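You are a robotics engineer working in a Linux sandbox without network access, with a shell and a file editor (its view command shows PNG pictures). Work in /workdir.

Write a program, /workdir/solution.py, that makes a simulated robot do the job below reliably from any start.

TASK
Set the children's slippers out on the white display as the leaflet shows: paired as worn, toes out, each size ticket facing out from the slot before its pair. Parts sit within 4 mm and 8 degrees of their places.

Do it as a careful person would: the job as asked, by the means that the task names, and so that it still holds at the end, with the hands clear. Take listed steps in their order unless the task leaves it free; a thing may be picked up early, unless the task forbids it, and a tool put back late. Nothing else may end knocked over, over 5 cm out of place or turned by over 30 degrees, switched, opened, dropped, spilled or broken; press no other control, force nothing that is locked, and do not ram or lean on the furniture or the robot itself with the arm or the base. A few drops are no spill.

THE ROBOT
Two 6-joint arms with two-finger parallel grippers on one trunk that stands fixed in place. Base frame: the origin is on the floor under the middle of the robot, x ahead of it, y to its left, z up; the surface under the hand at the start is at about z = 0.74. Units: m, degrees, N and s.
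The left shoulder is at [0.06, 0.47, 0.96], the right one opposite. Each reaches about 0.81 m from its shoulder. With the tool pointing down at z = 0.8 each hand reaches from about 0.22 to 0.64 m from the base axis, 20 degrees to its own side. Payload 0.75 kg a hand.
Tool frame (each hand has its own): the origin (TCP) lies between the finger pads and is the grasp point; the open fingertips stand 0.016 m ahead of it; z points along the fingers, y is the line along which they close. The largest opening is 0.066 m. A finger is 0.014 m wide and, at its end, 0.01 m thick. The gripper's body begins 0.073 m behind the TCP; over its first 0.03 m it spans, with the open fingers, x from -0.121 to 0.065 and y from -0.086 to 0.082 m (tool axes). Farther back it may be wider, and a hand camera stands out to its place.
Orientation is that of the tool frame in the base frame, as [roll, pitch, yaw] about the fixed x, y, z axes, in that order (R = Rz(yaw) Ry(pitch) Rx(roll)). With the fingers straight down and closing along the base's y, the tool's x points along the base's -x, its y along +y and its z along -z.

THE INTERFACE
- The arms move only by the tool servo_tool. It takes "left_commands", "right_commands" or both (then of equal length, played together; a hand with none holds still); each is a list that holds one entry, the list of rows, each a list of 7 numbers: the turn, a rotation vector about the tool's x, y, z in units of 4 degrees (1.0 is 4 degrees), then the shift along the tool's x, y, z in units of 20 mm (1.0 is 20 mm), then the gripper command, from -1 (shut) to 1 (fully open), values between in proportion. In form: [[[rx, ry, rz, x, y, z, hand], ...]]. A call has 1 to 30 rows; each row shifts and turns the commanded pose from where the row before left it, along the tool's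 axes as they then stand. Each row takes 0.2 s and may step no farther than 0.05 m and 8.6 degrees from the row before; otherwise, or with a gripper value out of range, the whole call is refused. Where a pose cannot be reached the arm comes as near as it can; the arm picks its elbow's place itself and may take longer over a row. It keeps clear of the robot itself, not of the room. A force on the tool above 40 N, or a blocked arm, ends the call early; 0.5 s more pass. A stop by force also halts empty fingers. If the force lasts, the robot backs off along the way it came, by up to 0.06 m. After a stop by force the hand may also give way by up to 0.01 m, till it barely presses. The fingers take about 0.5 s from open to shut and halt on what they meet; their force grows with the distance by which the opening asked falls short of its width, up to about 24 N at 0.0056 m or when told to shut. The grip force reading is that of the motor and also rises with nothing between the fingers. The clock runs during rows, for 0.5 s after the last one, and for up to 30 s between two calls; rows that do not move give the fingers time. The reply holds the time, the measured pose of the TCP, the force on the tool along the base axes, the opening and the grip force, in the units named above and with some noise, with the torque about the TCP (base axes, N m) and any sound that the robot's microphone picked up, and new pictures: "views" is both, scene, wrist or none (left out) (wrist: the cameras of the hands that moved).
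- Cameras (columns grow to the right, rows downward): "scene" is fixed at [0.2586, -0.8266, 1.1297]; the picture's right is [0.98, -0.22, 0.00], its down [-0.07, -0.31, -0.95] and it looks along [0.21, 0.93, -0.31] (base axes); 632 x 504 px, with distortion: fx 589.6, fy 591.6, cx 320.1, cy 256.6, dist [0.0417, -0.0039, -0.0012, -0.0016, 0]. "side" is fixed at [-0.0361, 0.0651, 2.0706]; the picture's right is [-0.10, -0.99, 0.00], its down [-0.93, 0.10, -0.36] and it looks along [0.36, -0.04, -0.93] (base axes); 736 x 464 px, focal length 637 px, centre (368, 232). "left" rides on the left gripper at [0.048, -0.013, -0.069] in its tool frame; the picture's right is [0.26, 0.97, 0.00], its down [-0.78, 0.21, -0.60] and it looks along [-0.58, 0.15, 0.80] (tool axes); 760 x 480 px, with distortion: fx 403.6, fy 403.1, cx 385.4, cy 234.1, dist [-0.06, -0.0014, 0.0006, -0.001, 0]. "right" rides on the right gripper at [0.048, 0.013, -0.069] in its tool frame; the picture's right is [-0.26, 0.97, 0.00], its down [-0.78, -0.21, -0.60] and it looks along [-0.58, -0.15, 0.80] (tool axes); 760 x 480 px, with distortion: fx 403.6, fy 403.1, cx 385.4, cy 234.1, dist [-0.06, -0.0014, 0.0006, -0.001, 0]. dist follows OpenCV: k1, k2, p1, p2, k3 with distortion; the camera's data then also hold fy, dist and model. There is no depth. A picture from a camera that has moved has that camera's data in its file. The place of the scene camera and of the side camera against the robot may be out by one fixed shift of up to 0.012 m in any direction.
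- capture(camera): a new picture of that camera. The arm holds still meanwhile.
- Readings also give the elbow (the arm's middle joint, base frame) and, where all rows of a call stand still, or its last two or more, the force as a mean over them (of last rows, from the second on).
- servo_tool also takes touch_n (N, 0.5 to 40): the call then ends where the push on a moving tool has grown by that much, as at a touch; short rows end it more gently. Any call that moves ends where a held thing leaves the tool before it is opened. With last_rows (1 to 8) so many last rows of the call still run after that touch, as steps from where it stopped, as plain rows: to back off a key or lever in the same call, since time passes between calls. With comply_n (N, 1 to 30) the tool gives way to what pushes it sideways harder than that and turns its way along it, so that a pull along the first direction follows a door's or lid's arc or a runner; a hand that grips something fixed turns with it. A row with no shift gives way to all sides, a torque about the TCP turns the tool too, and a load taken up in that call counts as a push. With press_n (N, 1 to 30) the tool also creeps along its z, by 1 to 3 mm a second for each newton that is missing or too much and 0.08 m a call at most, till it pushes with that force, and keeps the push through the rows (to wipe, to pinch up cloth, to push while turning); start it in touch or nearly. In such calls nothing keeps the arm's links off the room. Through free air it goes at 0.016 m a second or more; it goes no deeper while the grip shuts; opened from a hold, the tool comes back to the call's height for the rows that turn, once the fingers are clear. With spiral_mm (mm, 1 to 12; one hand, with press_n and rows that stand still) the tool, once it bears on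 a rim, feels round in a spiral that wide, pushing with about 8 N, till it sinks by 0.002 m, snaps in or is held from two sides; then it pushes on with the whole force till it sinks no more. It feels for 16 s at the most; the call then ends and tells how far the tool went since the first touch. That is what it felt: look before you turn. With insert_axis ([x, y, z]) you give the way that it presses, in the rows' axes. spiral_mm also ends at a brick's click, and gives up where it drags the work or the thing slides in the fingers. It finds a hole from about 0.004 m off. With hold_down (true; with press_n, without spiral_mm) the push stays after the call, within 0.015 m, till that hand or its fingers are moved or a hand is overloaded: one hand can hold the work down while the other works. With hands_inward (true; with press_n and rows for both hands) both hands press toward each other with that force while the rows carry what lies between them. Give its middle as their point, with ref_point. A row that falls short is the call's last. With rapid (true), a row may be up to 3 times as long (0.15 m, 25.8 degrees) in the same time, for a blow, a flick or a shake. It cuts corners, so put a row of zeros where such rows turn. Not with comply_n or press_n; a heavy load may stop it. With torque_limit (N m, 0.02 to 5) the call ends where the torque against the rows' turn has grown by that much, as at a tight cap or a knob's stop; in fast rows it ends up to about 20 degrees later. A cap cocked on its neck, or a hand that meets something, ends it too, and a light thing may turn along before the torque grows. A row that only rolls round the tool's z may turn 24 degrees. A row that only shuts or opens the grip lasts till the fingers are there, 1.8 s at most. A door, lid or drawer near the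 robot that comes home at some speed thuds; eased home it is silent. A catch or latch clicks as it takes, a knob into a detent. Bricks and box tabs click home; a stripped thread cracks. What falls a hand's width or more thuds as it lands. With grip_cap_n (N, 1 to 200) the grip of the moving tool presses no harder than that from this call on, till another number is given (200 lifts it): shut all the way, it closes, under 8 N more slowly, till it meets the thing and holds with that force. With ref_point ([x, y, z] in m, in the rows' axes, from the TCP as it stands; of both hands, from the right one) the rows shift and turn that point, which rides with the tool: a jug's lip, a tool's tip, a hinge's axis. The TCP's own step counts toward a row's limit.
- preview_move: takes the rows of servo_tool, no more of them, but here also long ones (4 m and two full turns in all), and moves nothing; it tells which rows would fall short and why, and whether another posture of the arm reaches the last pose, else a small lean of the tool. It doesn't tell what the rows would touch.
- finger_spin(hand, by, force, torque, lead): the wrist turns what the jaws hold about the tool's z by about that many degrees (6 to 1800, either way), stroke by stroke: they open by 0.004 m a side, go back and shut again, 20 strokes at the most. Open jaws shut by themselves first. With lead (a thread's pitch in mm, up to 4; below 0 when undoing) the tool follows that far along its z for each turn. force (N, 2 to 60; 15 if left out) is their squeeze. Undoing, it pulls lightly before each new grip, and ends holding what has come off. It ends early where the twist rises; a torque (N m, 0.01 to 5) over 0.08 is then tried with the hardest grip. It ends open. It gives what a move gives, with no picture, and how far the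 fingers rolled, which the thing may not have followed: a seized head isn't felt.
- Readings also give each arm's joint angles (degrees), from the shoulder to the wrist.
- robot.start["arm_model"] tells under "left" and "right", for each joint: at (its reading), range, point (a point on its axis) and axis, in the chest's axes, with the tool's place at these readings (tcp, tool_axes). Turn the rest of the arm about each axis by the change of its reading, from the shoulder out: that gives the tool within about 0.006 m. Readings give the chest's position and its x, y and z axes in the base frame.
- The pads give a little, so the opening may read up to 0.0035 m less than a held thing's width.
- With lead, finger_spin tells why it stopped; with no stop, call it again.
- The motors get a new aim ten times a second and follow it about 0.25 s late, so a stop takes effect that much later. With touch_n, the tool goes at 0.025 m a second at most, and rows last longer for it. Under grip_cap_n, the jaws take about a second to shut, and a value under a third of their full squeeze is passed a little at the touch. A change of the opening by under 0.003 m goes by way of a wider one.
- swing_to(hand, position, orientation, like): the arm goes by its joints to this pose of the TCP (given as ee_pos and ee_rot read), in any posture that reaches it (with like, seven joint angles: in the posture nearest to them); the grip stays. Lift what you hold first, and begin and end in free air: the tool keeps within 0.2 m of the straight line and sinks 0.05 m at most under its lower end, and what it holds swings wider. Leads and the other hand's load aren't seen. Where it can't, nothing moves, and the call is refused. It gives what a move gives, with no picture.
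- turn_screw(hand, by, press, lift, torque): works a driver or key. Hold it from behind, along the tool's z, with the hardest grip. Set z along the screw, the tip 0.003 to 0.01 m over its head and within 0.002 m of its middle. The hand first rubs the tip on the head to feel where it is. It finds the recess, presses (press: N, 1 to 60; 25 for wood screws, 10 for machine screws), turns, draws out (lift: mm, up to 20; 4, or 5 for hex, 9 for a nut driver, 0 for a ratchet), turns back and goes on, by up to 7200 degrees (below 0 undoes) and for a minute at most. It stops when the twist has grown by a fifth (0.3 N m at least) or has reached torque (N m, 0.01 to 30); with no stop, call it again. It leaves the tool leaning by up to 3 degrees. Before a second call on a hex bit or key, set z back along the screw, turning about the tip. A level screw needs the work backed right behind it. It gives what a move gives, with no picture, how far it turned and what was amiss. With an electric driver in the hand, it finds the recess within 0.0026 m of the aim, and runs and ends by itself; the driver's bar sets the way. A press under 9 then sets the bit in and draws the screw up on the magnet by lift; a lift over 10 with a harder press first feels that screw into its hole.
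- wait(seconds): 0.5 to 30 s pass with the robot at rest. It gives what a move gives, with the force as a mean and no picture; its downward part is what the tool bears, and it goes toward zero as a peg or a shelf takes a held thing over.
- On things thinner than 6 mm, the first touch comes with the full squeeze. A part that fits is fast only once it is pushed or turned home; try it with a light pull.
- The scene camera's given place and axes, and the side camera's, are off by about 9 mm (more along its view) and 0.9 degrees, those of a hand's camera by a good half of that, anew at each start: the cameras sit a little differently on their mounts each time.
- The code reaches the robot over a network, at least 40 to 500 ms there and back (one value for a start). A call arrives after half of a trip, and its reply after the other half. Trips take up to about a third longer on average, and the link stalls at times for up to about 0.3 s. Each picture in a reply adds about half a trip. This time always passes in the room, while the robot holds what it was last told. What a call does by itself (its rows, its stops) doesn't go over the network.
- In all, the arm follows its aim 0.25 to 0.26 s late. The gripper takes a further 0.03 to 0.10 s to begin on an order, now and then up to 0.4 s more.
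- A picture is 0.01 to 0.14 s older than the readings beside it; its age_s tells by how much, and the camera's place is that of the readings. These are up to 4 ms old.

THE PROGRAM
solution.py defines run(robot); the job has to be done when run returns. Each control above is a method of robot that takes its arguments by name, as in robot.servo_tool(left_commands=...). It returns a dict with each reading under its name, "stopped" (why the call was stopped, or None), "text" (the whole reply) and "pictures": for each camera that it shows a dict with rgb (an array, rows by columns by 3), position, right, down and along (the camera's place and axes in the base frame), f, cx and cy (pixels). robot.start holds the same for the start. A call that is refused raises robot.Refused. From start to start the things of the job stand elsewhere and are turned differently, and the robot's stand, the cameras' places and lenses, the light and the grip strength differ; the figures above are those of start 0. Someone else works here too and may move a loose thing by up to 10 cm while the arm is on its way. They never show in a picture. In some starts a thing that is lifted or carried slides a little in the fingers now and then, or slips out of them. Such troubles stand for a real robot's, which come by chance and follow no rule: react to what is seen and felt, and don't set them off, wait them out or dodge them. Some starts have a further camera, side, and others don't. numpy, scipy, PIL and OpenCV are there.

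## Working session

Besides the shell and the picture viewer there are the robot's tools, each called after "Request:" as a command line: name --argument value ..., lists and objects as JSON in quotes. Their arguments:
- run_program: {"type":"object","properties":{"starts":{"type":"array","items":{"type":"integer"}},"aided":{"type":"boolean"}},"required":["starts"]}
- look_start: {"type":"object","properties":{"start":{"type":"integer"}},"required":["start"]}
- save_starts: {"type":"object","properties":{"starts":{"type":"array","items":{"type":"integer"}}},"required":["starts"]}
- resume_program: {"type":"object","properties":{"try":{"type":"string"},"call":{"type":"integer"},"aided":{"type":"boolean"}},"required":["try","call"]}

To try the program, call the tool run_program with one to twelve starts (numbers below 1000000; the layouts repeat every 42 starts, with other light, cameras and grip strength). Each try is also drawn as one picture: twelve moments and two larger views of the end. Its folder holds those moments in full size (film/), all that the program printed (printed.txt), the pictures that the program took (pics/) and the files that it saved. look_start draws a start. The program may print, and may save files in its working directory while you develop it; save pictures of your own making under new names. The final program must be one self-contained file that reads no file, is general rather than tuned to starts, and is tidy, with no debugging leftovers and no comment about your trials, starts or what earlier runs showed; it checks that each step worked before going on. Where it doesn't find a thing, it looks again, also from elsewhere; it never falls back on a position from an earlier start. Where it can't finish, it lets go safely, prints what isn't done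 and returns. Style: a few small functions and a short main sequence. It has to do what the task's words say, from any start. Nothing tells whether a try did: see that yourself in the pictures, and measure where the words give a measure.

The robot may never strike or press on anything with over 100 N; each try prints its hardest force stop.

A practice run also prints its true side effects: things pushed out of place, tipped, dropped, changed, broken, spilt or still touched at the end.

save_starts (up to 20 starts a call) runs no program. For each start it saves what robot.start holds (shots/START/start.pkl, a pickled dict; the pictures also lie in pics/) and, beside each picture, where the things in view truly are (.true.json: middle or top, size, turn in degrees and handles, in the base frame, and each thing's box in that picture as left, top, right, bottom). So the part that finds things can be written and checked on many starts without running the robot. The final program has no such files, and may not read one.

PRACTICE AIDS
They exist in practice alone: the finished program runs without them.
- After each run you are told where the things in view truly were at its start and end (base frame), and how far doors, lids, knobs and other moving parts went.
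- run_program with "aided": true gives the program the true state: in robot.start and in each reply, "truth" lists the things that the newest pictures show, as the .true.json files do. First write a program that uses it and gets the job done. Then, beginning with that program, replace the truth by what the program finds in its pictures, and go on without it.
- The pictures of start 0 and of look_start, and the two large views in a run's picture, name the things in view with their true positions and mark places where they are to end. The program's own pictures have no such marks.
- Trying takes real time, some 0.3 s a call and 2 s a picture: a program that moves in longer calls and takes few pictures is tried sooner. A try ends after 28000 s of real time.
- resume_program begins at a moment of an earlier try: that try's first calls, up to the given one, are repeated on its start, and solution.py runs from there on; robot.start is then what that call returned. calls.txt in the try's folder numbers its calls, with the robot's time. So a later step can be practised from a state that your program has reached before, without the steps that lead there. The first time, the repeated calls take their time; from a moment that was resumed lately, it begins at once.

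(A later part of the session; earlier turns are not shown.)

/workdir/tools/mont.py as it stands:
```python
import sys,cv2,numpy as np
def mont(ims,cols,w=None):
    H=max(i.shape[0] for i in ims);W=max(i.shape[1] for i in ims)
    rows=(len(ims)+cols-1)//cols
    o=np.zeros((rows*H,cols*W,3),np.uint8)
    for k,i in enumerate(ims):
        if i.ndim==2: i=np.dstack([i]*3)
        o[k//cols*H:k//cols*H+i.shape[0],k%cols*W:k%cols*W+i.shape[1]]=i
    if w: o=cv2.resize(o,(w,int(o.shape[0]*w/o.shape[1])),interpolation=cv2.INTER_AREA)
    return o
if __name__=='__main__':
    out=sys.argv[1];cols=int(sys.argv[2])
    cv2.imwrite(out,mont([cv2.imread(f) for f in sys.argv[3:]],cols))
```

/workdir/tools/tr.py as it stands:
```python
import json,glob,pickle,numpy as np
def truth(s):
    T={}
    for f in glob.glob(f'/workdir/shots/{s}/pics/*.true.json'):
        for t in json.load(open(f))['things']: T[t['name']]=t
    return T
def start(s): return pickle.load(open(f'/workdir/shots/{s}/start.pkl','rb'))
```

View /workdir/runs/004_start2/pics/000_side.png

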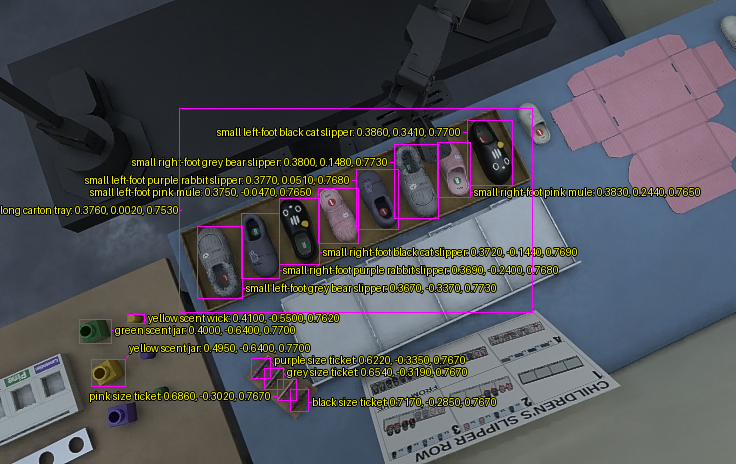

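```bash
cd /workdir; python3 - <<'E'
import sys;sys.path.insert(0,'tools')
from tr import *
from mont import mont
import cv2
ims=[]
for s in range(6,42):
    im=cv2.imread(f'shots/{s}/pics/000_side.png');cv2.putText(im,str(s),(5,40),0,1.3,(0,255,255),3);ims.append(im)
cv2.imwrite('v/side1.png',mont(ims[:18],4,2000))
cv2.imwrite('v/side2.png',mont(ims[18:],4,2000))
for s in range(42):
    T=truth(s)
    tr=T.get('long carton tray')
    sl=sorted([t for t in T.values() if 'foot' in t['name']],key=lambda t:-t['centre'][1])
    tk=sorted([t for t in T.values() if 'size ticket' in t['name']],key=lambda t:t['centre'][0])
    print(s,' '.join('%.0f,%.0f,%.0f'%tuple(1000*np.array(t['centre'])) for t in [sl[0],sl[1],sl[4],sl[-1]]),'|',' '.join('%.0f,%.0f,%.0f/%d'%(*(1000*np.array(t['centre'])),t['yaw']) for t in (tk[0],tk[-1])))
E
```

```text
0 387,339,770 387,242,765 388,-49,765 388,-339,773 | 525,-338,767/-90 633,-337,767/-90
1 369,302,770 394,205,765 381,-86,765 389,-376,773 | 650,-398,767/-101 757,-418,767/-101
2 386,341,770 383,244,765 375,-47,765 367,-337,773 | 622,-335,767/-62 717,-285,767/-62
3 379,338,770 381,241,765 388,-50,765 395,-340,773 | 625,-351,767/-99 732,-367,767/-99
4 366,363,770 369,266,765 377,-25,765 385,-315,773 | 634,-313,767/-98 741,-328,767/-98
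5 368,313,770 370,216,765 378,-75,765 386,-365,773 | 579,-395,767/-99 686,-412,767/-99
6 388,264,770 387,167,765 385,-124,765 383,-414,773 | 575,-459,767/-92 683,-463,767/-92
7 419,391,770 431,302,765 428,11,765 425,-279,773 | 574,-277,767/-101 680,-299,767/-101
8 383,303,770 380,206,765 374,-85,765 368,-375,773 | 624,-388,767/-86 732,-380,767/-86
9 367,335,770 370,238,765 377,-53,765 384,-343,773 | 588,-311,767/-92 696,-315,767/-92
10 372,382,770 371,285,765 369,-6,765 366,-296,773 | 511,-286,767/-90 619,-287,767/-90
11 365,362,770 366,265,765 367,-26,765 367,-316,773 | 557,-314,767/-103 662,-339,767/-103
12 397,340,770 396,243,765 391,-48,765 387,-338,773 | 603,-315,767/-118 699,-366,767/-118
13 386,335,770 388,238,765 394,-53,765 399,-343,773 | 585,-349,767/-89 693,-347,767/-89
14 392,339,770 391,242,765 389,-49,765 387,-340,773 | 535,-360,767/-95 643,-368,767/-95
15 373,243,770 371,146,765 368,-145,765 364,-435,773 | 649,-408,767/-103 754,-432,767/-103
16 393,365,770 390,268,765 381,-23,765 371,-313,773 | 676,-350,767/-55 764,-288,767/-55
17 369,343,770 369,246,765 371,-45,765 373,-335,773 | 572,-357,767/-91 680,-359,767/-91
18 382,339,770 391,243,765 382,-47,765 374,-338,773 | 614,-323,767/-77 719,-299,767/-77
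19 375,287,770 374,190,765 373,-101,765 372,-391,773 | 645,-387,767/-68 745,-347,767/-68
20 376,383,770 378,286,765 383,-5,765 388,-296,773 | 550,-312,767/-66 649,-268,767/-66
21 441,403,770 440,306,765 439,15,765 437,-275,773 | 606,-318,767/-88 713,-315,767/-88
22 371,355,770 371,258,765 370,-33,765 369,-324,773 | 576,-366,767/-73 679,-334,767/-73
23 371,257,770 373,160,765 382,-131,765 390,-422,773 | 648,-417,767/-98 755,-432,767/-98
24 394,362,770 412,272,765 382,-26,765 373,-316,773 | 608,-341,767/-74 712,-312,767/-74
25 366,393,770 369,296,765 378,5,765 387,-285,773 | 563,-313,767/-94 670,-321,767/-94
26 392,341,770 391,244,765 386,-47,765 380,-338,773 | 554,-305,767/-95 662,-314,767/-95
27 416,344,770 398,248,765 416,-44,765 415,-334,773 | 618,-341,767/-95 725,-351,767/-95
28 369,344,770 369,247,765 370,-44,765 370,-335,773 | 636,-347,767/-79 742,-326,767/-79
29 383,304,770 382,207,765 380,-84,765 378,-374,773 | 580,-407,767/-87 688,-401,767/-87
30 377,344,770 376,247,765 375,-44,765 374,-335,773 | 620,-332,767/-96 728,-342,767/-96
31 389,289,770 390,192,765 394,-99,765 397,-389,773 | 602,-391,767/-104 707,-418,767/-104
32 370,285,770 370,188,765 370,-103,765 370,-393,773 | 612,-390,767/-88 720,-386,767/-88
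33 383,354,770 383,257,765 381,-34,765 380,-324,773 | 571,-355,767/-68 671,-315,767/-68
34 381,338,770 380,241,765 376,-50,765 372,-341,773 | 674,-355,767/-60 767,-301,767/-60
35 373,359,770 374,262,765 376,-29,765 378,-320,773 | 562,-325,767/-93 670,-331,767/-93
36 444,346,770 441,249,765 452,-37,765 423,-333,773 | 661,-337,767/-95 768,-346,767/-95
37 396,350,770 392,253,765 381,-38,765 370,-328,773 | 651,-370,767/-86 758,-363,767/-86
38 396,356,770 394,259,765 388,-32,765 382,-322,773 | 595,-356,767/-74 699,-326,767/-74
39 371,339,770 371,242,765 371,-49,765 371,-339,773 | 587,-332,767/-77 692,-308,767/-77
40 372,432,770 376,335,765 390,44,765 403,-246,773 | 612,-225,767/-112 712,-265,767/-112
41 376,409,770 374,312,765 369,21,765 364,-269,773 | 546,-311,767/-94 654,-317,767/-94
```

View /workdir/v/side1.png

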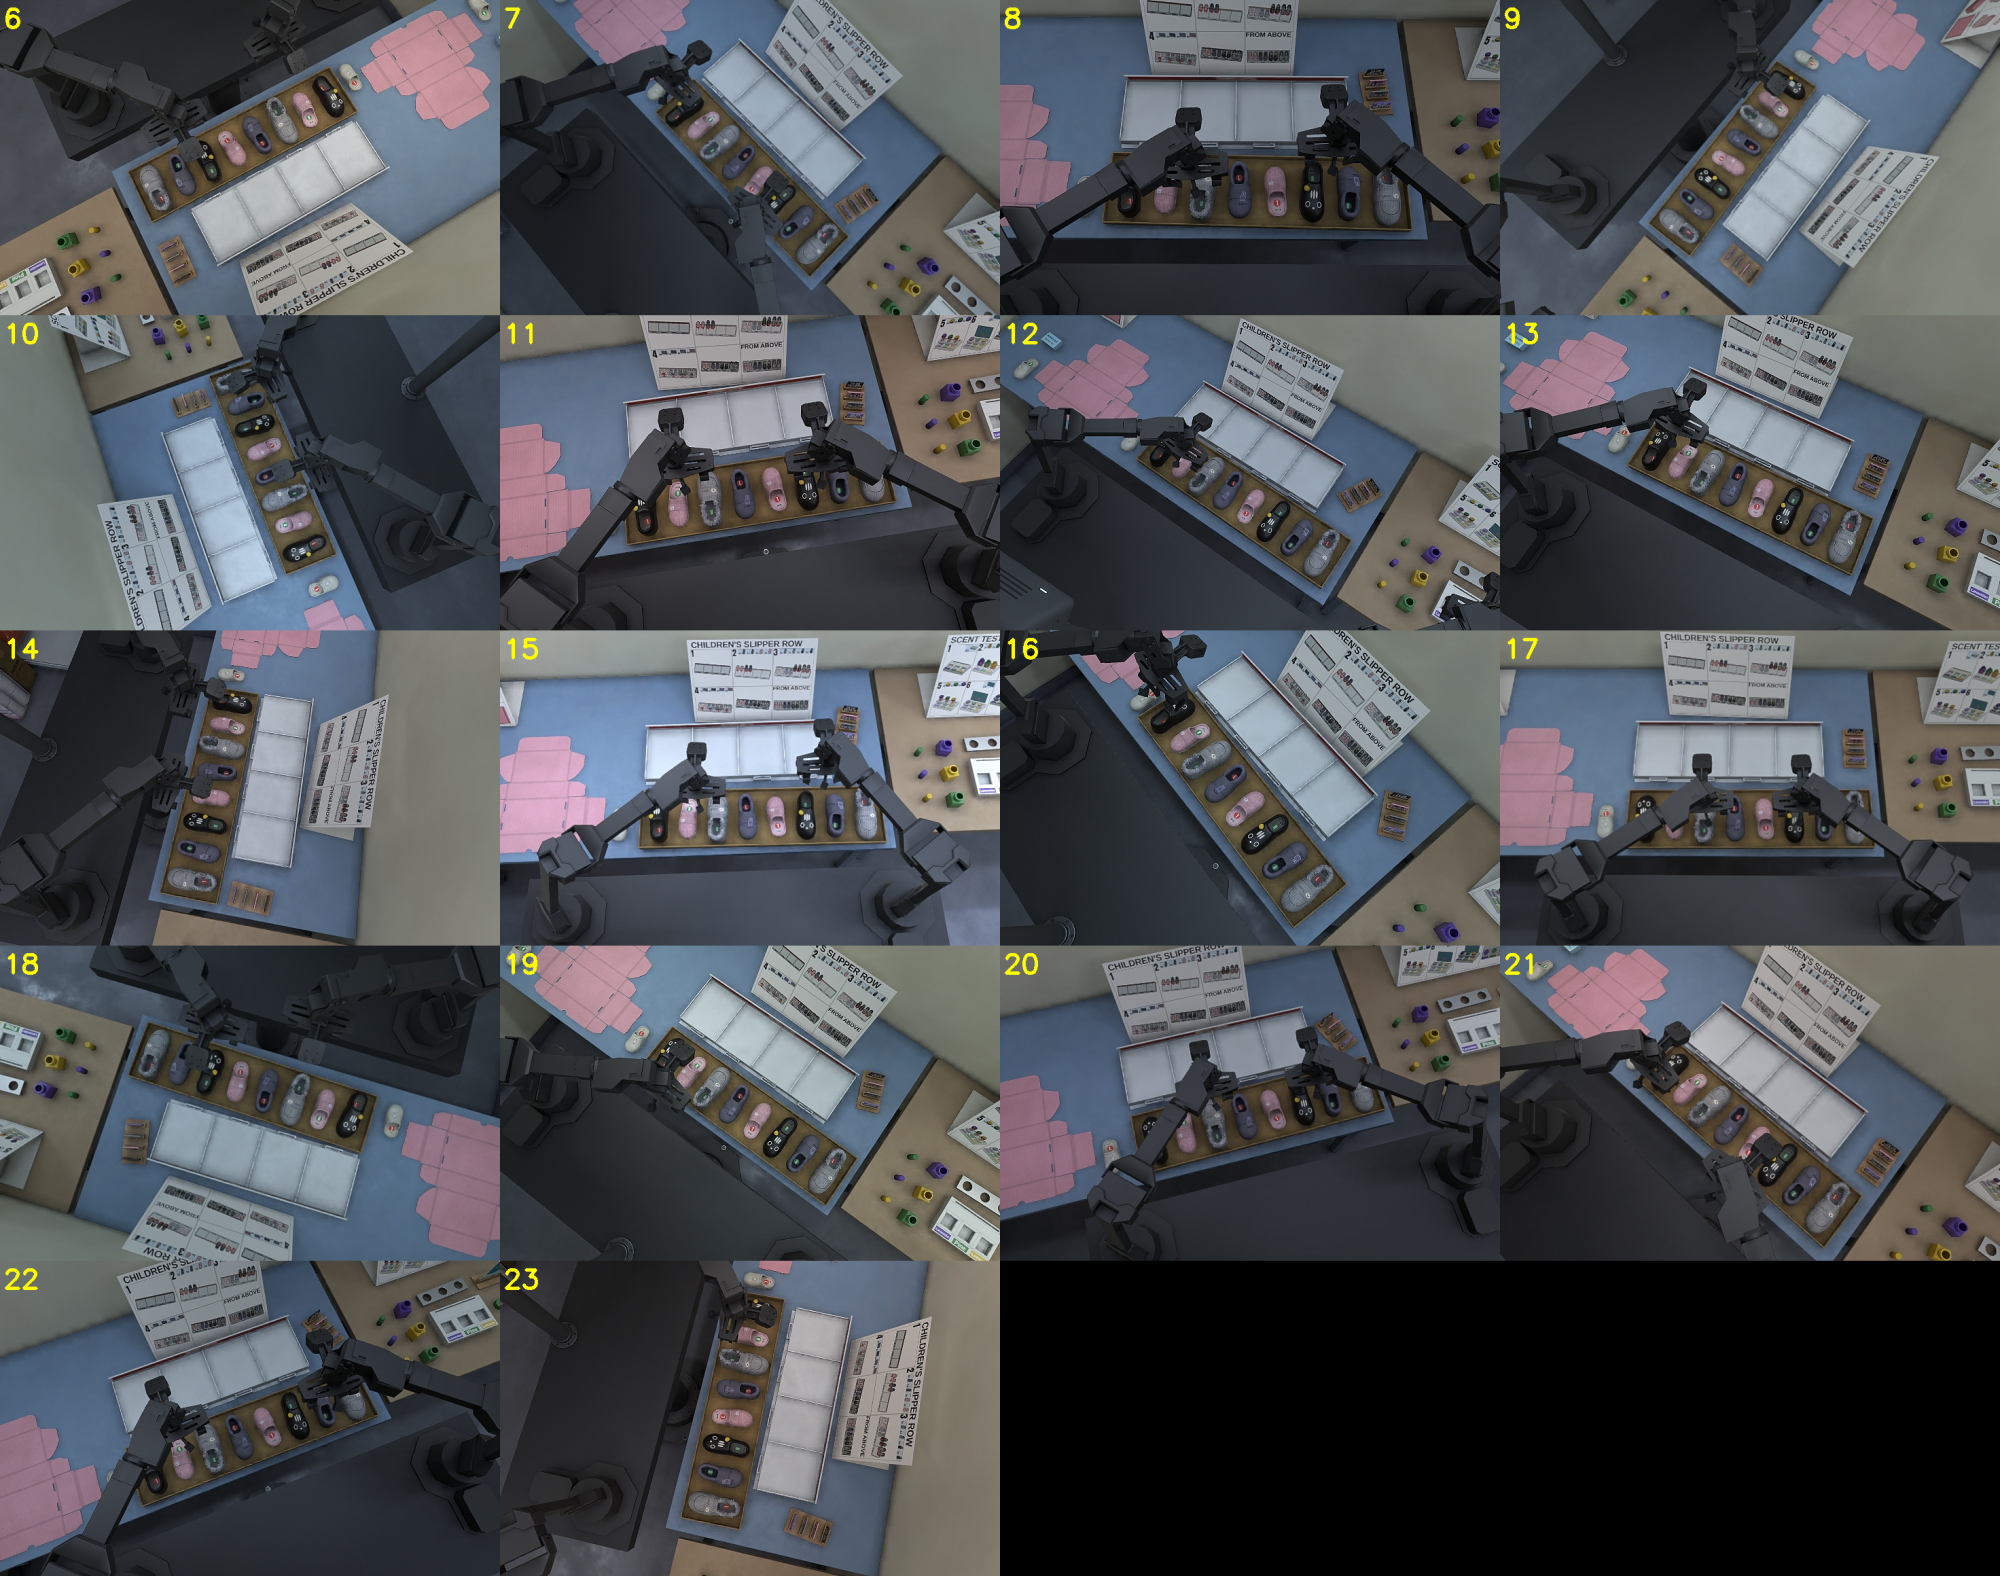

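View /workdir/v/side2.png

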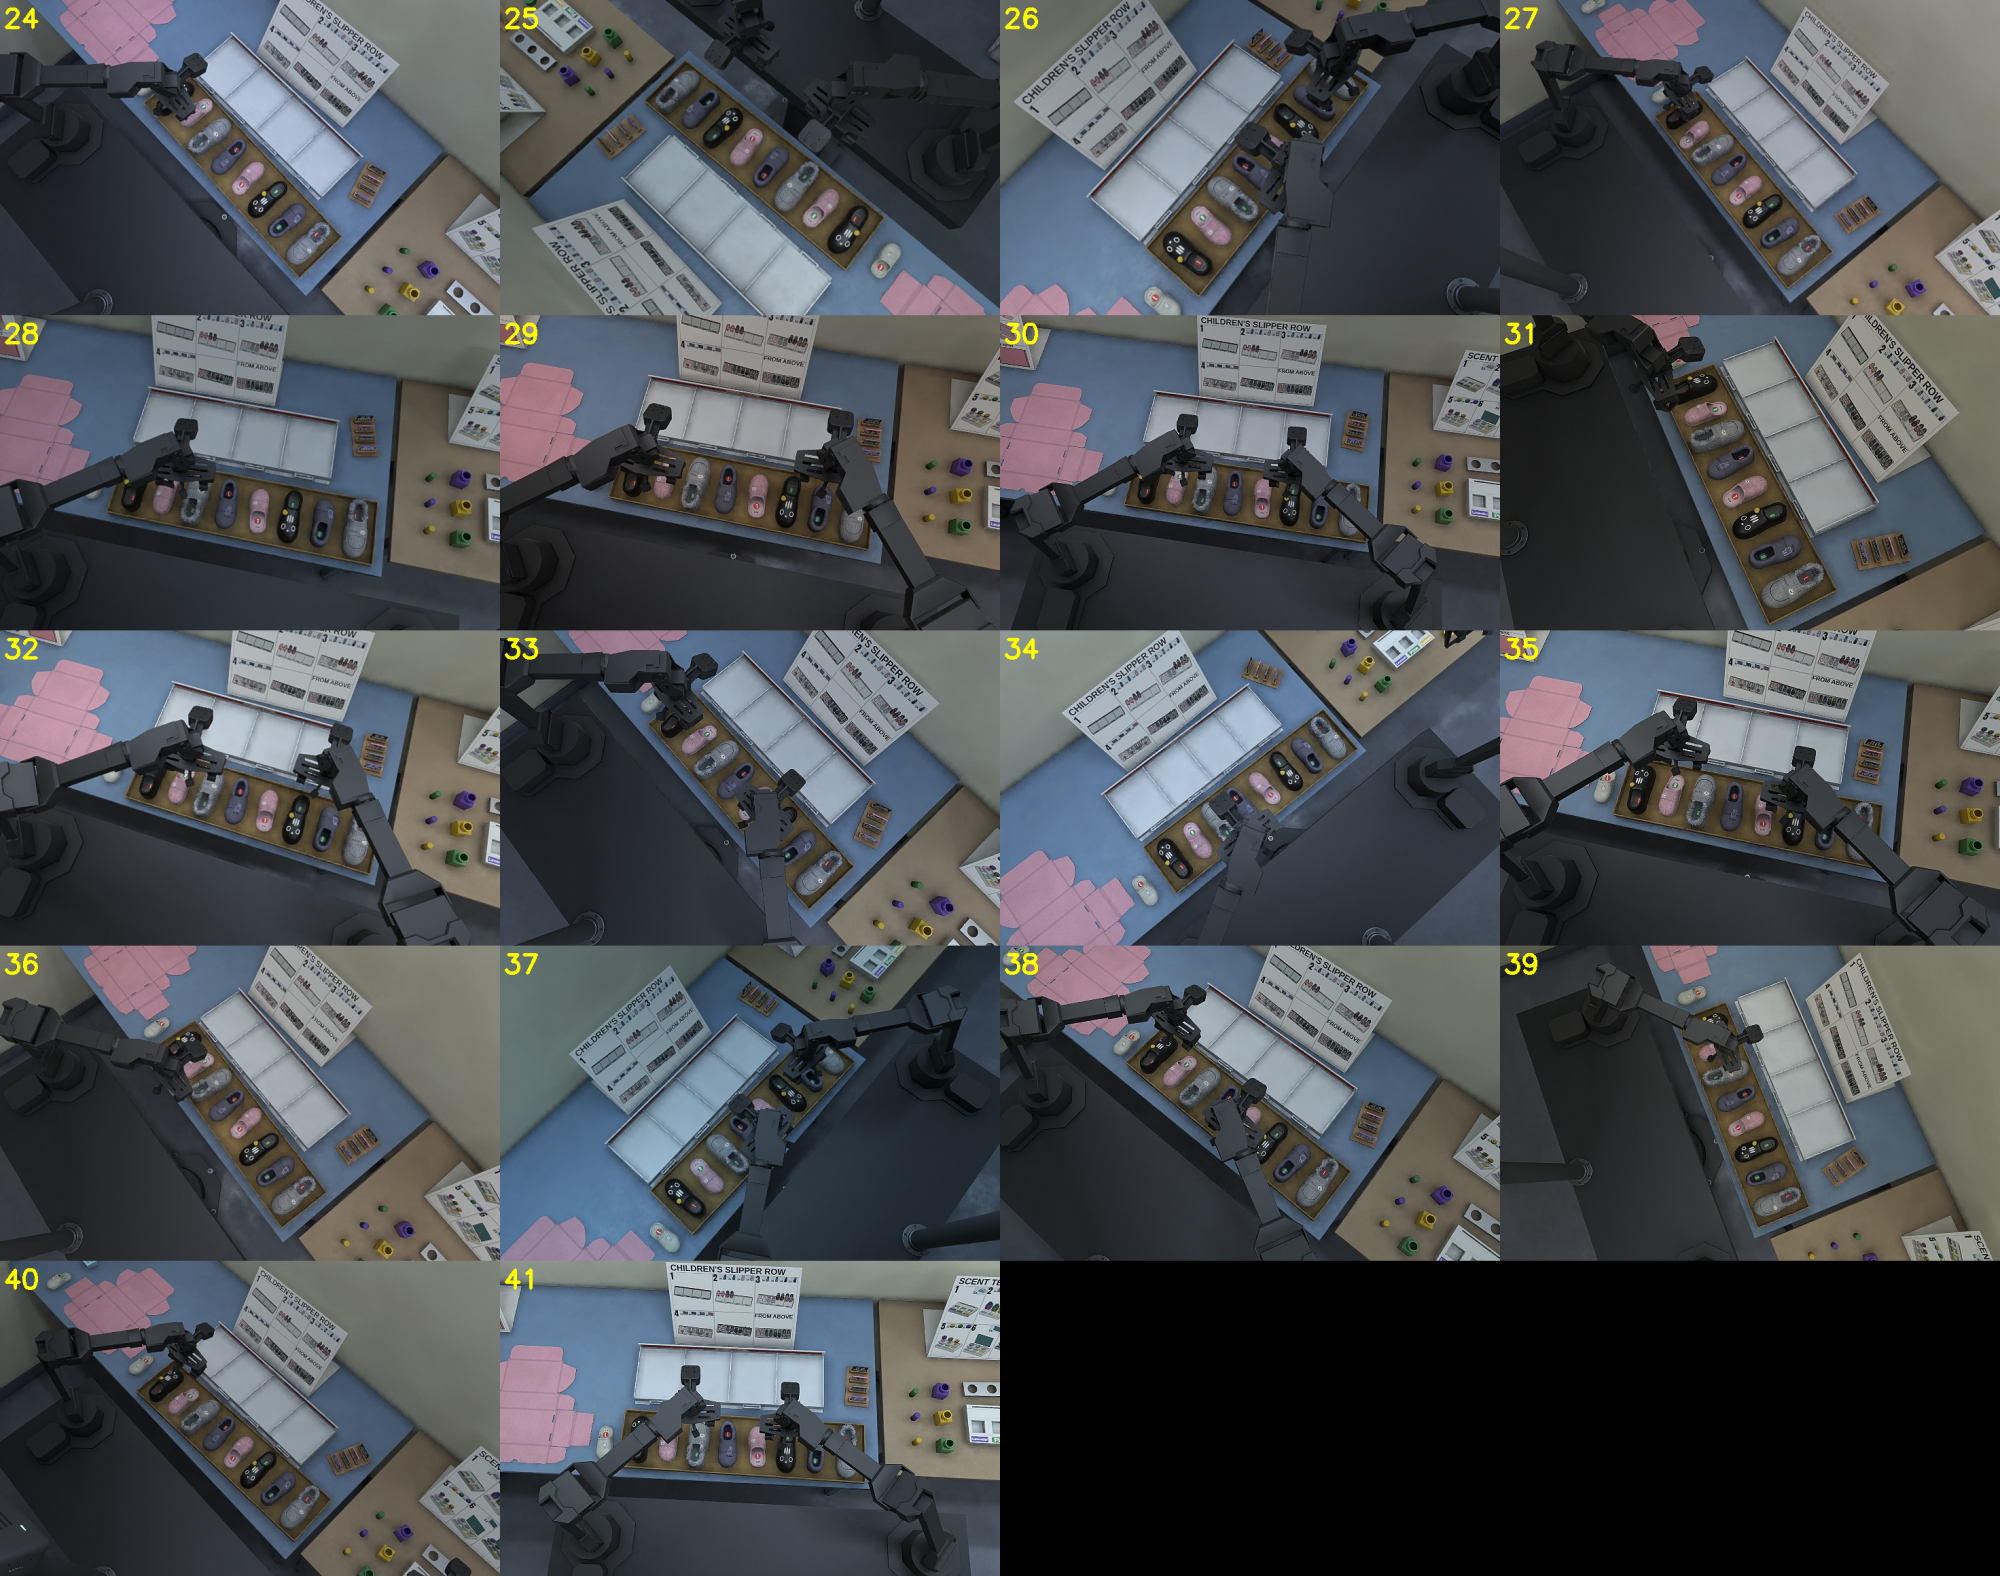

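```bash
cd /workdir
cat > lib0.py <<'E'
import numpy as np, cv2, pickle, time
from scipy.spatial.transform import Rotation as Rot
def pose(p,R):
    T=np.eye(4);T[:3,:3]=R;T[:3,3]=p;return T
def rd(r,h): return pose(r[h+'_ee_pos'],Rot.from_euler('xyz',r[h+'_ee_rot'],degrees=True).as_matrix())
def unit(v): v=np.array(v,float);return v/np.linalg.norm(v)
CAM={}
for h,s in (('left',1),('right',-1)):
    al=unit([-0.048,0.013*s,0.069]);rt=unit([0.26*s,0.97,0]);rt=unit(rt-al*(rt@al))
    CAM[h]=pose([0.048,-0.013*s,-0.069],np.c_[rt,np.cross(al,rt),al])
SH={'left':np.array([0.06,0.47,0.96]),'right':np.array([0.06,-0.47,0.96])}
def reach(h,T): return np.linalg.norm(T[:3,3]-0.2*T[:3,2]-SH[h])
def campose(eye,at,down):
    al=unit(np.array(at)-eye);dn=unit(np.array(down)-al*(al@down));return pose(eye,np.c_[np.cross(dn,al),dn,al])
def rows_to(A,B,g,step=0.03,ang=7):
    rv=Rot.from_matrix(A[:3,:3].T@B[:3,:3]).as_rotvec();d=B[:3,3]-A[:3,3]
    n=int(max(1,np.ceil(np.linalg.norm(d)/step),np.ceil(np.degrees(np.linalg.norm(rv))/ang)))
    rows=[]
    for i in range(n):
        R=A[:3,:3]@Rot.from_rotvec(rv*i/n).as_matrix()
        rows.append([*np.degrees(rv/n)/4,*(R.T@d/n/0.02),g])
    return [[float(x) for x in r] for r in rows]
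def err(A,B):
    return np.round((B[:3,3]-A[:3,3])*1000,1),np.round(np.degrees(Rot.from_matrix(B[:3,:3]@A[:3,:3].T).as_rotvec()),1)
E
cat > solution.py <<'E'
import sys;sys.path.insert(0,'/workdir')
E
cat lib0.py > solution.py; cat >> solution.py <<'E'
def run(robot):
    r=robot.start
    h='left'
    A=rd(r,h)
    for i in range(3):
        r=robot.servo_tool(left_commands=[[[0,0,0,0,0,0,1]]]);print('zero',err(A,rd(r,h)),r['time_s'])
    print(r['text']);print(r.keys())
    B=A.copy();B[:3,3]+=[0.1,0.1,0.0]
    r=robot.servo_tool(left_commands=[rows_to(A,B,1)]);print('move',err(B,rd(r,h)),r['time_s'])
    for i in range(3):
        r=robot.servo_tool(left_commands=[[[0,0,0,0,0,0,1]]]);print('zero',err(B,rd(r,h)),r['time_s'])
    C=B.copy();C[:3,:3]=Rot.from_euler('y',-30,degrees=True).as_matrix()@B[:3,:3];C[:3,3]+=[0.1,-0.05,0]
    r=robot.servo_tool(left_commands=[rows_to(B,C,1)],views='wrist');print('move',err(C,rd(r,h)),r['time_s'])
    for i in range(3):
        r=robot.servo_tool(left_commands=[[[0,0,0,0,0,0,1]]]);print('zero',err(C,rd(r,h)),r['time_s'])
    for i in range(10):
        D=C@pose([0,0.001,0],np.eye(3))
        r=robot.servo_tool(left_commands=[rows_to(C,D,1)]);print('1mm',err(D,rd(r,h)),r['time_s']);C=D
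    for i in range(10):
        D=C@pose([0,-0.001,0],np.eye(3))
        r=robot.servo_tool(left_commands=[rows_to(C,D,1)]);print('-1mm',err(D,rd(r,h)),r['time_s']);C=D
    r=robot.preview_move(left_commands=[[[0,0,0,0,0,15,1]]]);print(r)
    r=robot.capture(camera='left');print(r.keys(),r['text'])
    h='right';A=rd(r,h) if 'right_ee_pos' in r else rd(robot.start,h)
    B=pose([0.60,-0.12,1.0],Rot.from_euler('z',25,degrees=True).as_matrix()@Rot.from_euler('y',-30,degrees=True).as_matrix()@np.diag([-1,1,-1]))
    print(reach(h,B))
    r=robot.servo_tool(right_commands=[rows_to(A,B,1)],views='both');print('move',err(B,rd(r,h)),r['time_s'],r['text'])
E
```

```text
(no output)
```

Request:
run_program --starts '[0]'

```text
start 0: the program ran to its end; ended at 39 s after 34 calls; force stops 0; side effects: none; picture: runs/005_start0/film.png
truly, at the start (base frame, m): small right-foot pink mule middle [0.387, 0.242, 0.765], turned -95.0 degrees; small left-foot pink mule middle [0.388, -0.049, 0.765], turned 96.0 degrees; pink size ticket middle [0.597, -0.337, 0.767], turned -90.0 degrees; small right-foot purple rabbit slipper middle [0.388, -0.242, 0.768], turned 85.0 degrees; small left-foot purple rabbit slipper middle [0.387, 0.049, 0.768], turned -86.0 degrees; purple size ticket middle [0.525, -0.338, 0.767], turned -90.0 degrees; small right-foot black cat slipper middle [0.388, -0.146, 0.769], turned -93.0 degrees; small left-foot black cat slipper middle [0.387, 0.339, 0.77], turned 94.0 degrees; black size ticket middle [0.633, -0.337, 0.767], turned -90.0 degrees; small right-foot grey bear slipper middle [0.387, 0.146, 0.773], turned 88.0 degrees; small left-foot grey bear slipper middle [0.388, -0.339, 0.773], turned -88.0 degrees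; grey size ticket middle [0.561, -0.338, 0.767], turned -90.0 degrees; long carton tray middle [0.387, 0.0, 0.753], turned -90.0 degrees; ticket holder middle [0.579, -0.338, 0.75], turned -90.0 degrees
truly, at the end (base frame, m): small right-foot pink mule middle [0.387, 0.242, 0.765], turned -95.0 degrees; small left-foot pink mule middle [0.388, -0.049, 0.765], turned 96.0 degrees; pink size ticket middle [0.597, -0.337, 0.767], turned -90.0 degrees; small right-foot purple rabbit slipper middle [0.388, -0.242, 0.768], turned 85.0 degrees; small left-foot purple rabbit slipper middle [0.387, 0.049, 0.768], turned -86.0 degrees; purple size ticket middle [0.525, -0.338, 0.767], turned -90.0 degrees; small right-foot black cat slipper middle [0.388, -0.146, 0.769], turned -93.0 degrees; small left-foot black cat slipper middle [0.387, 0.339, 0.77], turned 94.0 degrees; black size ticket middle [0.633, -0.337, 0.767], turned -90.0 degrees; small right-foot grey bear slipper middle [0.387, 0.146, 0.773], turned 88.0 degrees; small left-foot grey bear slipper middle [0.388, -0.339, 0.773], turned -88.0 degrees; grey size ticket middle [0.561, -0.338, 0.767], turned -90.0 degrees; ticket holder middle [0.579, -0.338, 0.75], turned -90.0 degrees; slipper leaflet middle [0.834, 0.046, 0.873], turned -93.0 degrees; long carton tray middle [0.387, 0.0, 0.753], turned -90.0 degrees
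0.6, -2. ,  0.2]), array([-0.4,  0.3, -0.2])) 15.5
1mm (array([-0.4, -2.9,  0.1]), array([-0.4,  0.3, -0.1])) 16.5
1mm (array([ 0.8, -2.6, -0.6]), array([-0.3,  0.3, -0. ])) 17.6
1mm (array([ 0.4, -3.3, -2.2]), array([-0.2,  0.4, -0.1])) 18.6
1mm (array([ 0.8, -2.8, -3.4]), array([-0.1,  0.6, -0. ])) 19.7
1mm (array([ 0.8, -2.7, -6.3]), array([ 0.2,  0.8, -0.1])) 20.8
1mm (array([ 0.6, -2.8, -8.4]), array([ 0.3,  0.9, -0.1])) 21.8
1mm (array([ 1.5, -2. , -8.9]), array([0.3, 1. , 0. ])) 22.9
1mm (array([ 1.6, -2.9, -9.3]), array([ 0.3,  1. , -0.1])) 23.9
-1mm (array([ 1.5, -1.8, -9.2]), array([ 0.3,  1. , -0.1])) 25.0
-1mm (array([ 1.4, -0.7, -9.1]), array([ 0.3,  1. , -0. ])) 26.0
-1mm (array([ 1.3,  0.3, -9. ]), array([ 0.3,  1. , -0. ])) 27.3
-1mm (array([ 1. ,  0.6, -8.6]), array([ 0.3,  0.9, -0.1])) 28.3
-1mm (array([ 0.6,  1.3, -8.3]), array([ 0.2,  0.9, -0.2])) 29.4
-1mm (array([ 0.4,  1.3, -7.8]), array([ 0.2,  0.9, -0.2])) 30.4
-1mm (array([-0.7,  0.3, -6.9]), array([-0. ,  0.8, -0.3])) 31.5
-1mm (array([-0.3,  1.1, -4.6]), array([-0.1,  0.6, -0.2])) 32.5
-1mm (array([ 0.2,  1.7, -0.4]), array([-0.4,  0.3, -0.1])) 33.6
-1mm (array([ 0.1,  2.3, -0.3]), array([-0.4,  0.3, -0.2])) 34.7
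{'stopped': None, 'text': 'left hand would fall short: row 1 (row 1: joint 2 at its end (1 is at the shoulder); short by 0.006 m and 0.0 degrees; another posture of the arm reaches the last pose)', 'left hand would fall short': 'row 1 (row 1: joint 2 at its end (1 is at the shoulder); short by 0.006 m and 0.0 degrees; another posture of the arm reaches the last pose)', 'pictures': {}}
dict_keys(['stopped', 'text', 'taken', 'pictures']) taken
0.5848862172583176
move (array([-2.1, -4.3, -3.4]), array([-0.2,  0.6, -0.6])) 38.3 time_s: 38.3
left_ee_pos: [0.5319, 0.1715, 1.0536]
left_ee_rot: [179.6, 29.0, 179.8]
left_ft_force: [-4.4, 3.6, -2.4]
left_moment: [-0.11, -0.09, -0.09]
left_grip_width: 0.066
left_grasp_force: 0.0
left_joint angles: [38.6, 25.0, 0.0, 60.9, -18.8, 71.9, 40.8]
left_elbow: [0.1989, 0.3529, 1.2056]
right_ee_pos: [0.5979, -0.1243, 0.9966]
right_ee_rot: [179.9, 29.4, -155.6]
right_ft_force: [-10.2, -6.6, -2.6]
right_moment: [-0.14, 0.09, -0.03]
right_grip_width: 0.0658
right_grasp_force: 0.0
right_joint angles: [34.2, 41.6, 0.0, 43.5, -5.1, 65.9, 10.5]
right_elbow: [0.261, -0.3348, 1.1449]
right joints allow a turn about the tool's z of: [160.0, -180.0]
chest position: [-0.0, 0.0001, 0.9601]
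chest axes: [[1.0, 0.0, 0.0], [0.0, 1.0, 0.0], [0.0, 0.0, 1.0]]
```

```bash
cd /workdir; ls -R runs/005_start0 | head -40; head -c 2800 runs/005_start0/printed.txt; head -5 runs/005_start0/calls.txt
```

```text
runs/005_start0:
calls.txt
film
film.png
pics
printed.txt
solution.py

runs/005_start0/film:
00_0s.png
01_6s.png
02_6s.png
03_11s.png
04_17s.png
05_22s.png
06_22s.png
07_27s.png
08_33s.png
09_38s.png
10_38s.png
11_39s.png

runs/005_start0/pics:
000_left.json
000_left.png
000_right.json
000_right.png
000_scene.json
000_scene.png
000_side.json
000_side.png
009_left.json
009_left.png
039_left.json
039_left.png
040_right.json
040_right.png
040_scene.json
040_scene.png
zero (array([ 0.3, -0.4, -0.1]), array([-0.1, -0.1,  0. ])) 1.0
zero (array([ 0.2, -0.4, -0.2]), array([-0.1, -0.1,  0. ])) 2.1
zero (array([ 0.2, -0.3, -0.3]), array([-0.1, -0.1,  0. ])) 3.1
time_s: 3.1
left_ee_pos: [0.3317, 0.1193, 1.0536]
left_ee_rot: [179.4, -0.6, 179.8]
left_ft_force: [2.0, -3.2, 2.3]
left_mean force: [2.33, -3.03, 2.24]
left_moment: [0.17, 0.04, 0.04]
left_grip_width: 0.066
left_grasp_force: 0.0
left_joint angles: [52.2, 17.7, 0.0, 67.5, 0.2, 95.7, 51.9]
left_elbow: [0.1498, 0.3516, 1.2276]
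right_ee_pos: [0.3354, -0.1076, 1.0058]
right_ee_rot: [-179.3, -0.4, -179.8]
right_ft_force: [-1.5, -0.8, 0.0]
right_mean force: [-1.21, -1.67, -0.64]
right_moment: [0.05, -0.01, -0.03]
right_grip_width: 0.0658
right_grasp_force: 0.2
right_joint angles: [52.8, 20.0, 0.0, 73.1, 0.0, 87.8, 52.6]
right_elbow: [0.1579, -0.3436, 1.2214]
left joints allow a turn about the tool's z of: [220.0, -120.0]
chest position: [-0.0, 0.0001, 0.9601]
chest axes: [[1.0, 0.0, 0.0], [0.0, 1.0, 0.0], [0.0, 0.0, 1.0]]
dict_keys(['stopped', 'text', 'time_s', 'left_ee_pos', 'left_ee_rot', 'left_ft_force', 'left_mean force', 'left_moment', 'left_grip_width', 'left_grasp_force', 'left_joint angles', 'left_elbow', 'right_ee_pos', 'right_ee_rot', 'right_ft_force', 'right_mean force', 'right_moment', 'right_grip_width', 'right_grasp_force', 'right_joint angles', 'right_elbow', "left joints allow a turn about the tool's z of", 'chest position', 'chest axes', 'pictures'])
move (array([-1.5,  3.1,  0.8]), array([-0.5, -0.1,  0.3])) 5.0
zero (array([-1.1,  2.7,  0.8]), array([-0.6, -0.1,  0.2])) 6.0
zero (array([-1. ,  2.6,  0.9]), array([-0.6, -0.1,  0.2])) 7.1
zero (array([-1.1,  2.6,  1.4]), array([-0.6, -0.1,  0.2])) 8.1
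move (array([-3.2, -0.4, -1. ]), array([-0.1,  0.8, -0.2])) 10.0
zero (array([-2.3, -0.8, -0.5]), array([-0.2,  0.6, -0.2])) 11.2
zero (array([-2.2, -0.9, -0.4]), array([-0.2,  0.5, -0.2])) 12.3
zero (array([-2.1, -0.9, -0.3]), array([-0.3,  0.5, -0.2])) 13.4
1mm (array([-1.8, -2.2, -0.2]), array([-0.3,  0.4, -0.2])) 14.4
1mm (array([-0.6, -2. ,  0.2]), array([-0.4,  0.3, -0.2])) 15.5
1mm (array([-0.4, -2.9,  0.1]), array([-0.4,  0.3, -0.1])) 16.5
1mm (array([ 0.8, -2.6, -0.6]), array([-0.3,  0.3, -0. ])) 17.6
1mm (array([ 0.4, -3.3, -2.2]), array([-0.2,  0.4, -0.1])) 18.6
1mm (array([ 0.8, -2.8, -3.4]), array([-0.1,  0.6, -0. ])) 19.7
1mm (array([ 0.8, -2.7, -6.3]), array([ 0.2,  0.8, -0.1])) 20.8
1mm (array([ 0.6, -2.8, -8.4]), array([ 0.3,  0.9, -0.1])) 21.8
1mm (array([ 1.5, -2. , -8.9]), array([0.3, 1. , 0. ])) 22.9
1mm (array([ 1.6, -2.9, -9.3]), array([ 0.3,  1. , -0.1])) 23.9
-1mm (array([ 1.5, -1.8, -9.2]), array([ 0.3,  1. , -0.1])) 25.0
-1mm (array([ 1.4, -0.7, -9.1]), array([ 0.3,  1. , -0. ])) 26.0
-1mm (array([ 1.3,  0.3, -9. ]), array([ 0.1 1.0 s servo_tool
2 2.1 s servo_tool
3 3.1 s servo_tool
4 5.0 s servo_tool
5 6.0 s servo_tool
```

View /workdir/runs/005_start0/film.png

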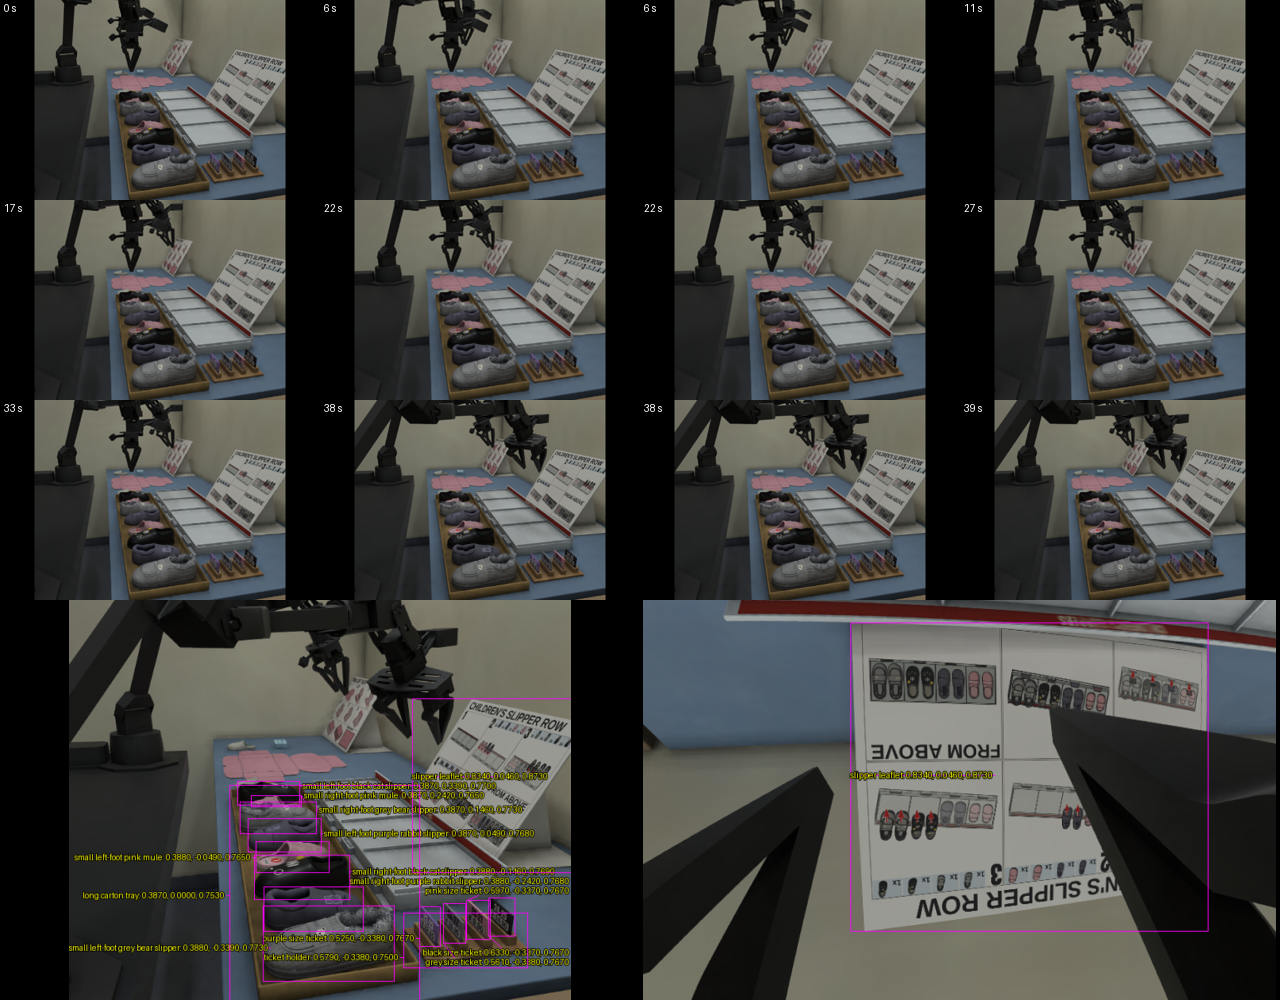

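```bash
cd /workdir; cat > tools/cam.py <<'E'
import numpy as np,cv2,json
def load(stem):
    c=json.load(open(stem+'.json'));c['bgr']=cv2.imread(stem+'.png');return c
def Kof(c): return np.array([[c['f'],0,c['cx']],[0,c.get('fy',c['f']),c['cy']],[0,0,1.]])
def Dof(c): return np.array(c.get('dist',[0,0,0,0,0]),float)
def Tof(c):
    R=np.c_[c['right'],c['down'],c['along']];u,_,v=np.linalg.svd(R);T=np.eye(4);T[:3,:3]=u@v;T[:3,3]=c['position'];return T
def ray(c,uv,T=None):
    T=Tof(c) if T is None else T
    n=cv2.undistortPoints(np.array(uv,float).reshape(-1,1,2),Kof(c),Dof(c)).reshape(-1,2)
    d=np.c_[n,np.ones(len(n))]@T[:3,:3].T;return T[:3,3],d/np.linalg.norm(d,axis=1,keepdims=True)
def proj(c,P,T=None):
    T=Tof(c) if T is None else T
    Q=(np.array(P,float).reshape(-1,3)-T[:3,3])@T[:3,:3]
    x,y=Q[:,0]/Q[:,2],Q[:,1]/Q[:,2];k1,k2,p1,p2,_=Dof(c);r=x*x+y*y;s=1+k1*r+k2*r*r
    K=Kof(c)
    return np.c_[K[0,0]*(x*s+2*p1*x*y+p2*(r+2*x*x))+K[0,2],K[1,1]*(y*s+p1*(r+2*y*y)+2*p2*x*y)+K[1,2]]
def tri(obs):
    A=np.zeros((3,3));b=np.zeros(3)
    for o in obs:
        p,d=ray(*o);d=d[0];M=np.eye(3)-np.outer(d,d);A+=M;b+=M@p
    return np.linalg.solve(A,b)
def onz(c,uv,z,T=None):
    p,d=ray(c,uv,T);return p+d*((z-p[2])/d[:,2:3])
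E
python3 - <<'E'
import sys;sys.path.insert(0,'tools')
from cam import *
a=load('shots/0/pics/000_side');b=load('shots/0/pics/000_scene')
print('leaf TL',tri([(a,(236,13)),(b,(506,126))]))
print('leaf BL',onz(a,(253,137),.74),'BR',onz(a,(431,130),.74),'TR',onz(a,(436,6),1.0))
print('disp back L',tri([(a,(193,150)),(b,(388,216))]),'R',tri([(a,(471,128)),(b,(551,336))]))
print('disp front L',tri([(a,(196,232)),(b,(306,229))]),onz(b,(408,390),.74))
E
```

```text
leaf TL [0.87627331 0.24553399 1.0116416 ]
leaf BL [[0.75027035 0.25934509 0.74      ]] BR [[ 0.72584164 -0.16463998  0.74      ]] TR [[ 0.87043779 -0.1711929   1.        ]]
disp back L [0.68740164 0.38527383 0.80522919] R [ 0.68061539 -0.24313835  0.80940095]
disp front L [0.49884361 0.38394543 0.78603159] [[ 0.50726893 -0.21640862  0.74      ]]
```

```bash
cd /workdir; cat >> lib0.py <<'E'
DOWN=np.diag([-1.,1,-1])
def orient(az,tilt,roll=0):
    """tool leaning by tilt toward azimuth az; roll about own axis measured from the no-lean yaw=az"""
    return (Rot.from_euler('z',az,degrees=True)*Rot.from_euler('y',-tilt,degrees=True)*Rot.from_euler('z',roll,degrees=True)).as_matrix()@DOWN
class Dev:
    def __init__(s,robot):
        s.robot=robot;s.r=robot.start;s.cmd={h:rd(s.r,h) for h in SH};s.g={h:1 for h in SH};s.log=[];s.keep(s.r,'start')
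    def keep(s,r,tag):
        s.log.append(dict(r,tag=tag,cmd={h:T.copy() for h,T in s.cmd.items()}))
    def go(s,h,T,g=None,tag='',step=0.03,**k):
        if g is not None: s.g[h]=g
        rows=rows_to(s.cmd[h],T,s.g[h],step)
        while rows:
            part,rows=rows[:30],rows[30:]
            kk=dict(k) 
            if rows: kk.pop('views',None)
            s.r=s.robot.servo_tool(**{h+'_commands':[part]},**kk)
            if s.r['stopped']: print('STOP',tag,s.r['stopped']);break
        s.cmd[h]=T.copy() if not s.r['stopped'] else rd(s.r,h)
        s.keep(s.r,tag)
        return s.r
    def shot(s,h,tag='',cam=None):
        s.r=s.robot.wait(seconds=0.5)
        r=s.robot.capture(camera=cam or h);s.keep(dict(s.r,pictures=r['pictures']),tag)
    def look(s,h,T,tag='',g=None):
        if reach(h,T)>0.604: print('far',tag,reach(h,T));return
        s.go(h,T,g,tag);e=err(T,rd(s.r,h))
        if np.abs(e[0]).max()>12 or np.abs(e[1]).max()>3: print('off',tag,e)
        s.shot(h,tag)
    def save(s,name='log.pkl'):
        pickle.dump(s.log,open(name,'wb'))
E
cat lib0.py > solution.py; cat >> solution.py <<'E'
def run(robot):
    d=Dev(robot)
    d.go('left',pose([0.33,0.40,1.02],DOWN))
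    h='right'
    d.go(h,pose([0.55,-0.15,1.0],orient(25,30)))
    d.look(h,pose([0.68,-0.11,0.92],orient(20,45)),'leaf')
    d.look(h,pose([0.715,-0.10,0.88],orient(15,50)),'leaf')
    d.look(h,pose([0.735,-0.10,0.875],orient(15,50)),'leaf')
    d.look(h,pose([0.735,-0.105,0.86],orient(15,45)),'leaf')
    d.look(h,pose([0.70,-0.0,0.88],orient(35,55)),'leaf')
    d.look(h,pose([0.70,-0.05,0.95],orient(30,55)),'leaf')
    d.go(h,pose([0.55,-0.15,0.95],orient(25,30)))
    d.look(h,pose([0.50,-0.15,0.87],orient(0,0)),'slot')
    d.look(h,pose([0.50,-0.15,0.85],orient(30,10)),'slot')
    d.look(h,pose([0.47,-0.15,0.87],orient(0,-25)),'slot')
    d.look(h,pose([0.50,-0.33,0.87],orient(0,15)),'tick')
    d.look(h,pose([0.56,-0.33,0.85],orient(0,0)),'tick')
    d.look(h,pose([0.56,-0.36,0.85],orient(60,10)),'tick')
    for y in (-0.339,-0.242,-0.146,-0.049):
        d.look(h,pose([0.44,y,0.89],orient(0,-15)),'sl')
    d.go(h,pose([0.33,-0.40,1.02],DOWN))
    h='left'
    d.go(h,pose([0.55,0.2,1.0],orient(-25,30)))
    d.look(h,pose([0.73,0.18,0.88],orient(-15,50)),'leaf')
    d.look(h,pose([0.72,0.07,0.88],orient(-25,55)),'leaf')
    d.look(h,pose([0.72,0.1,0.98],orient(-25,55)),'leaf')
    d.go(h,pose([0.55,0.2,1.0],orient(-25,30)))
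    d.save()
E
```

```text
(no output)
```

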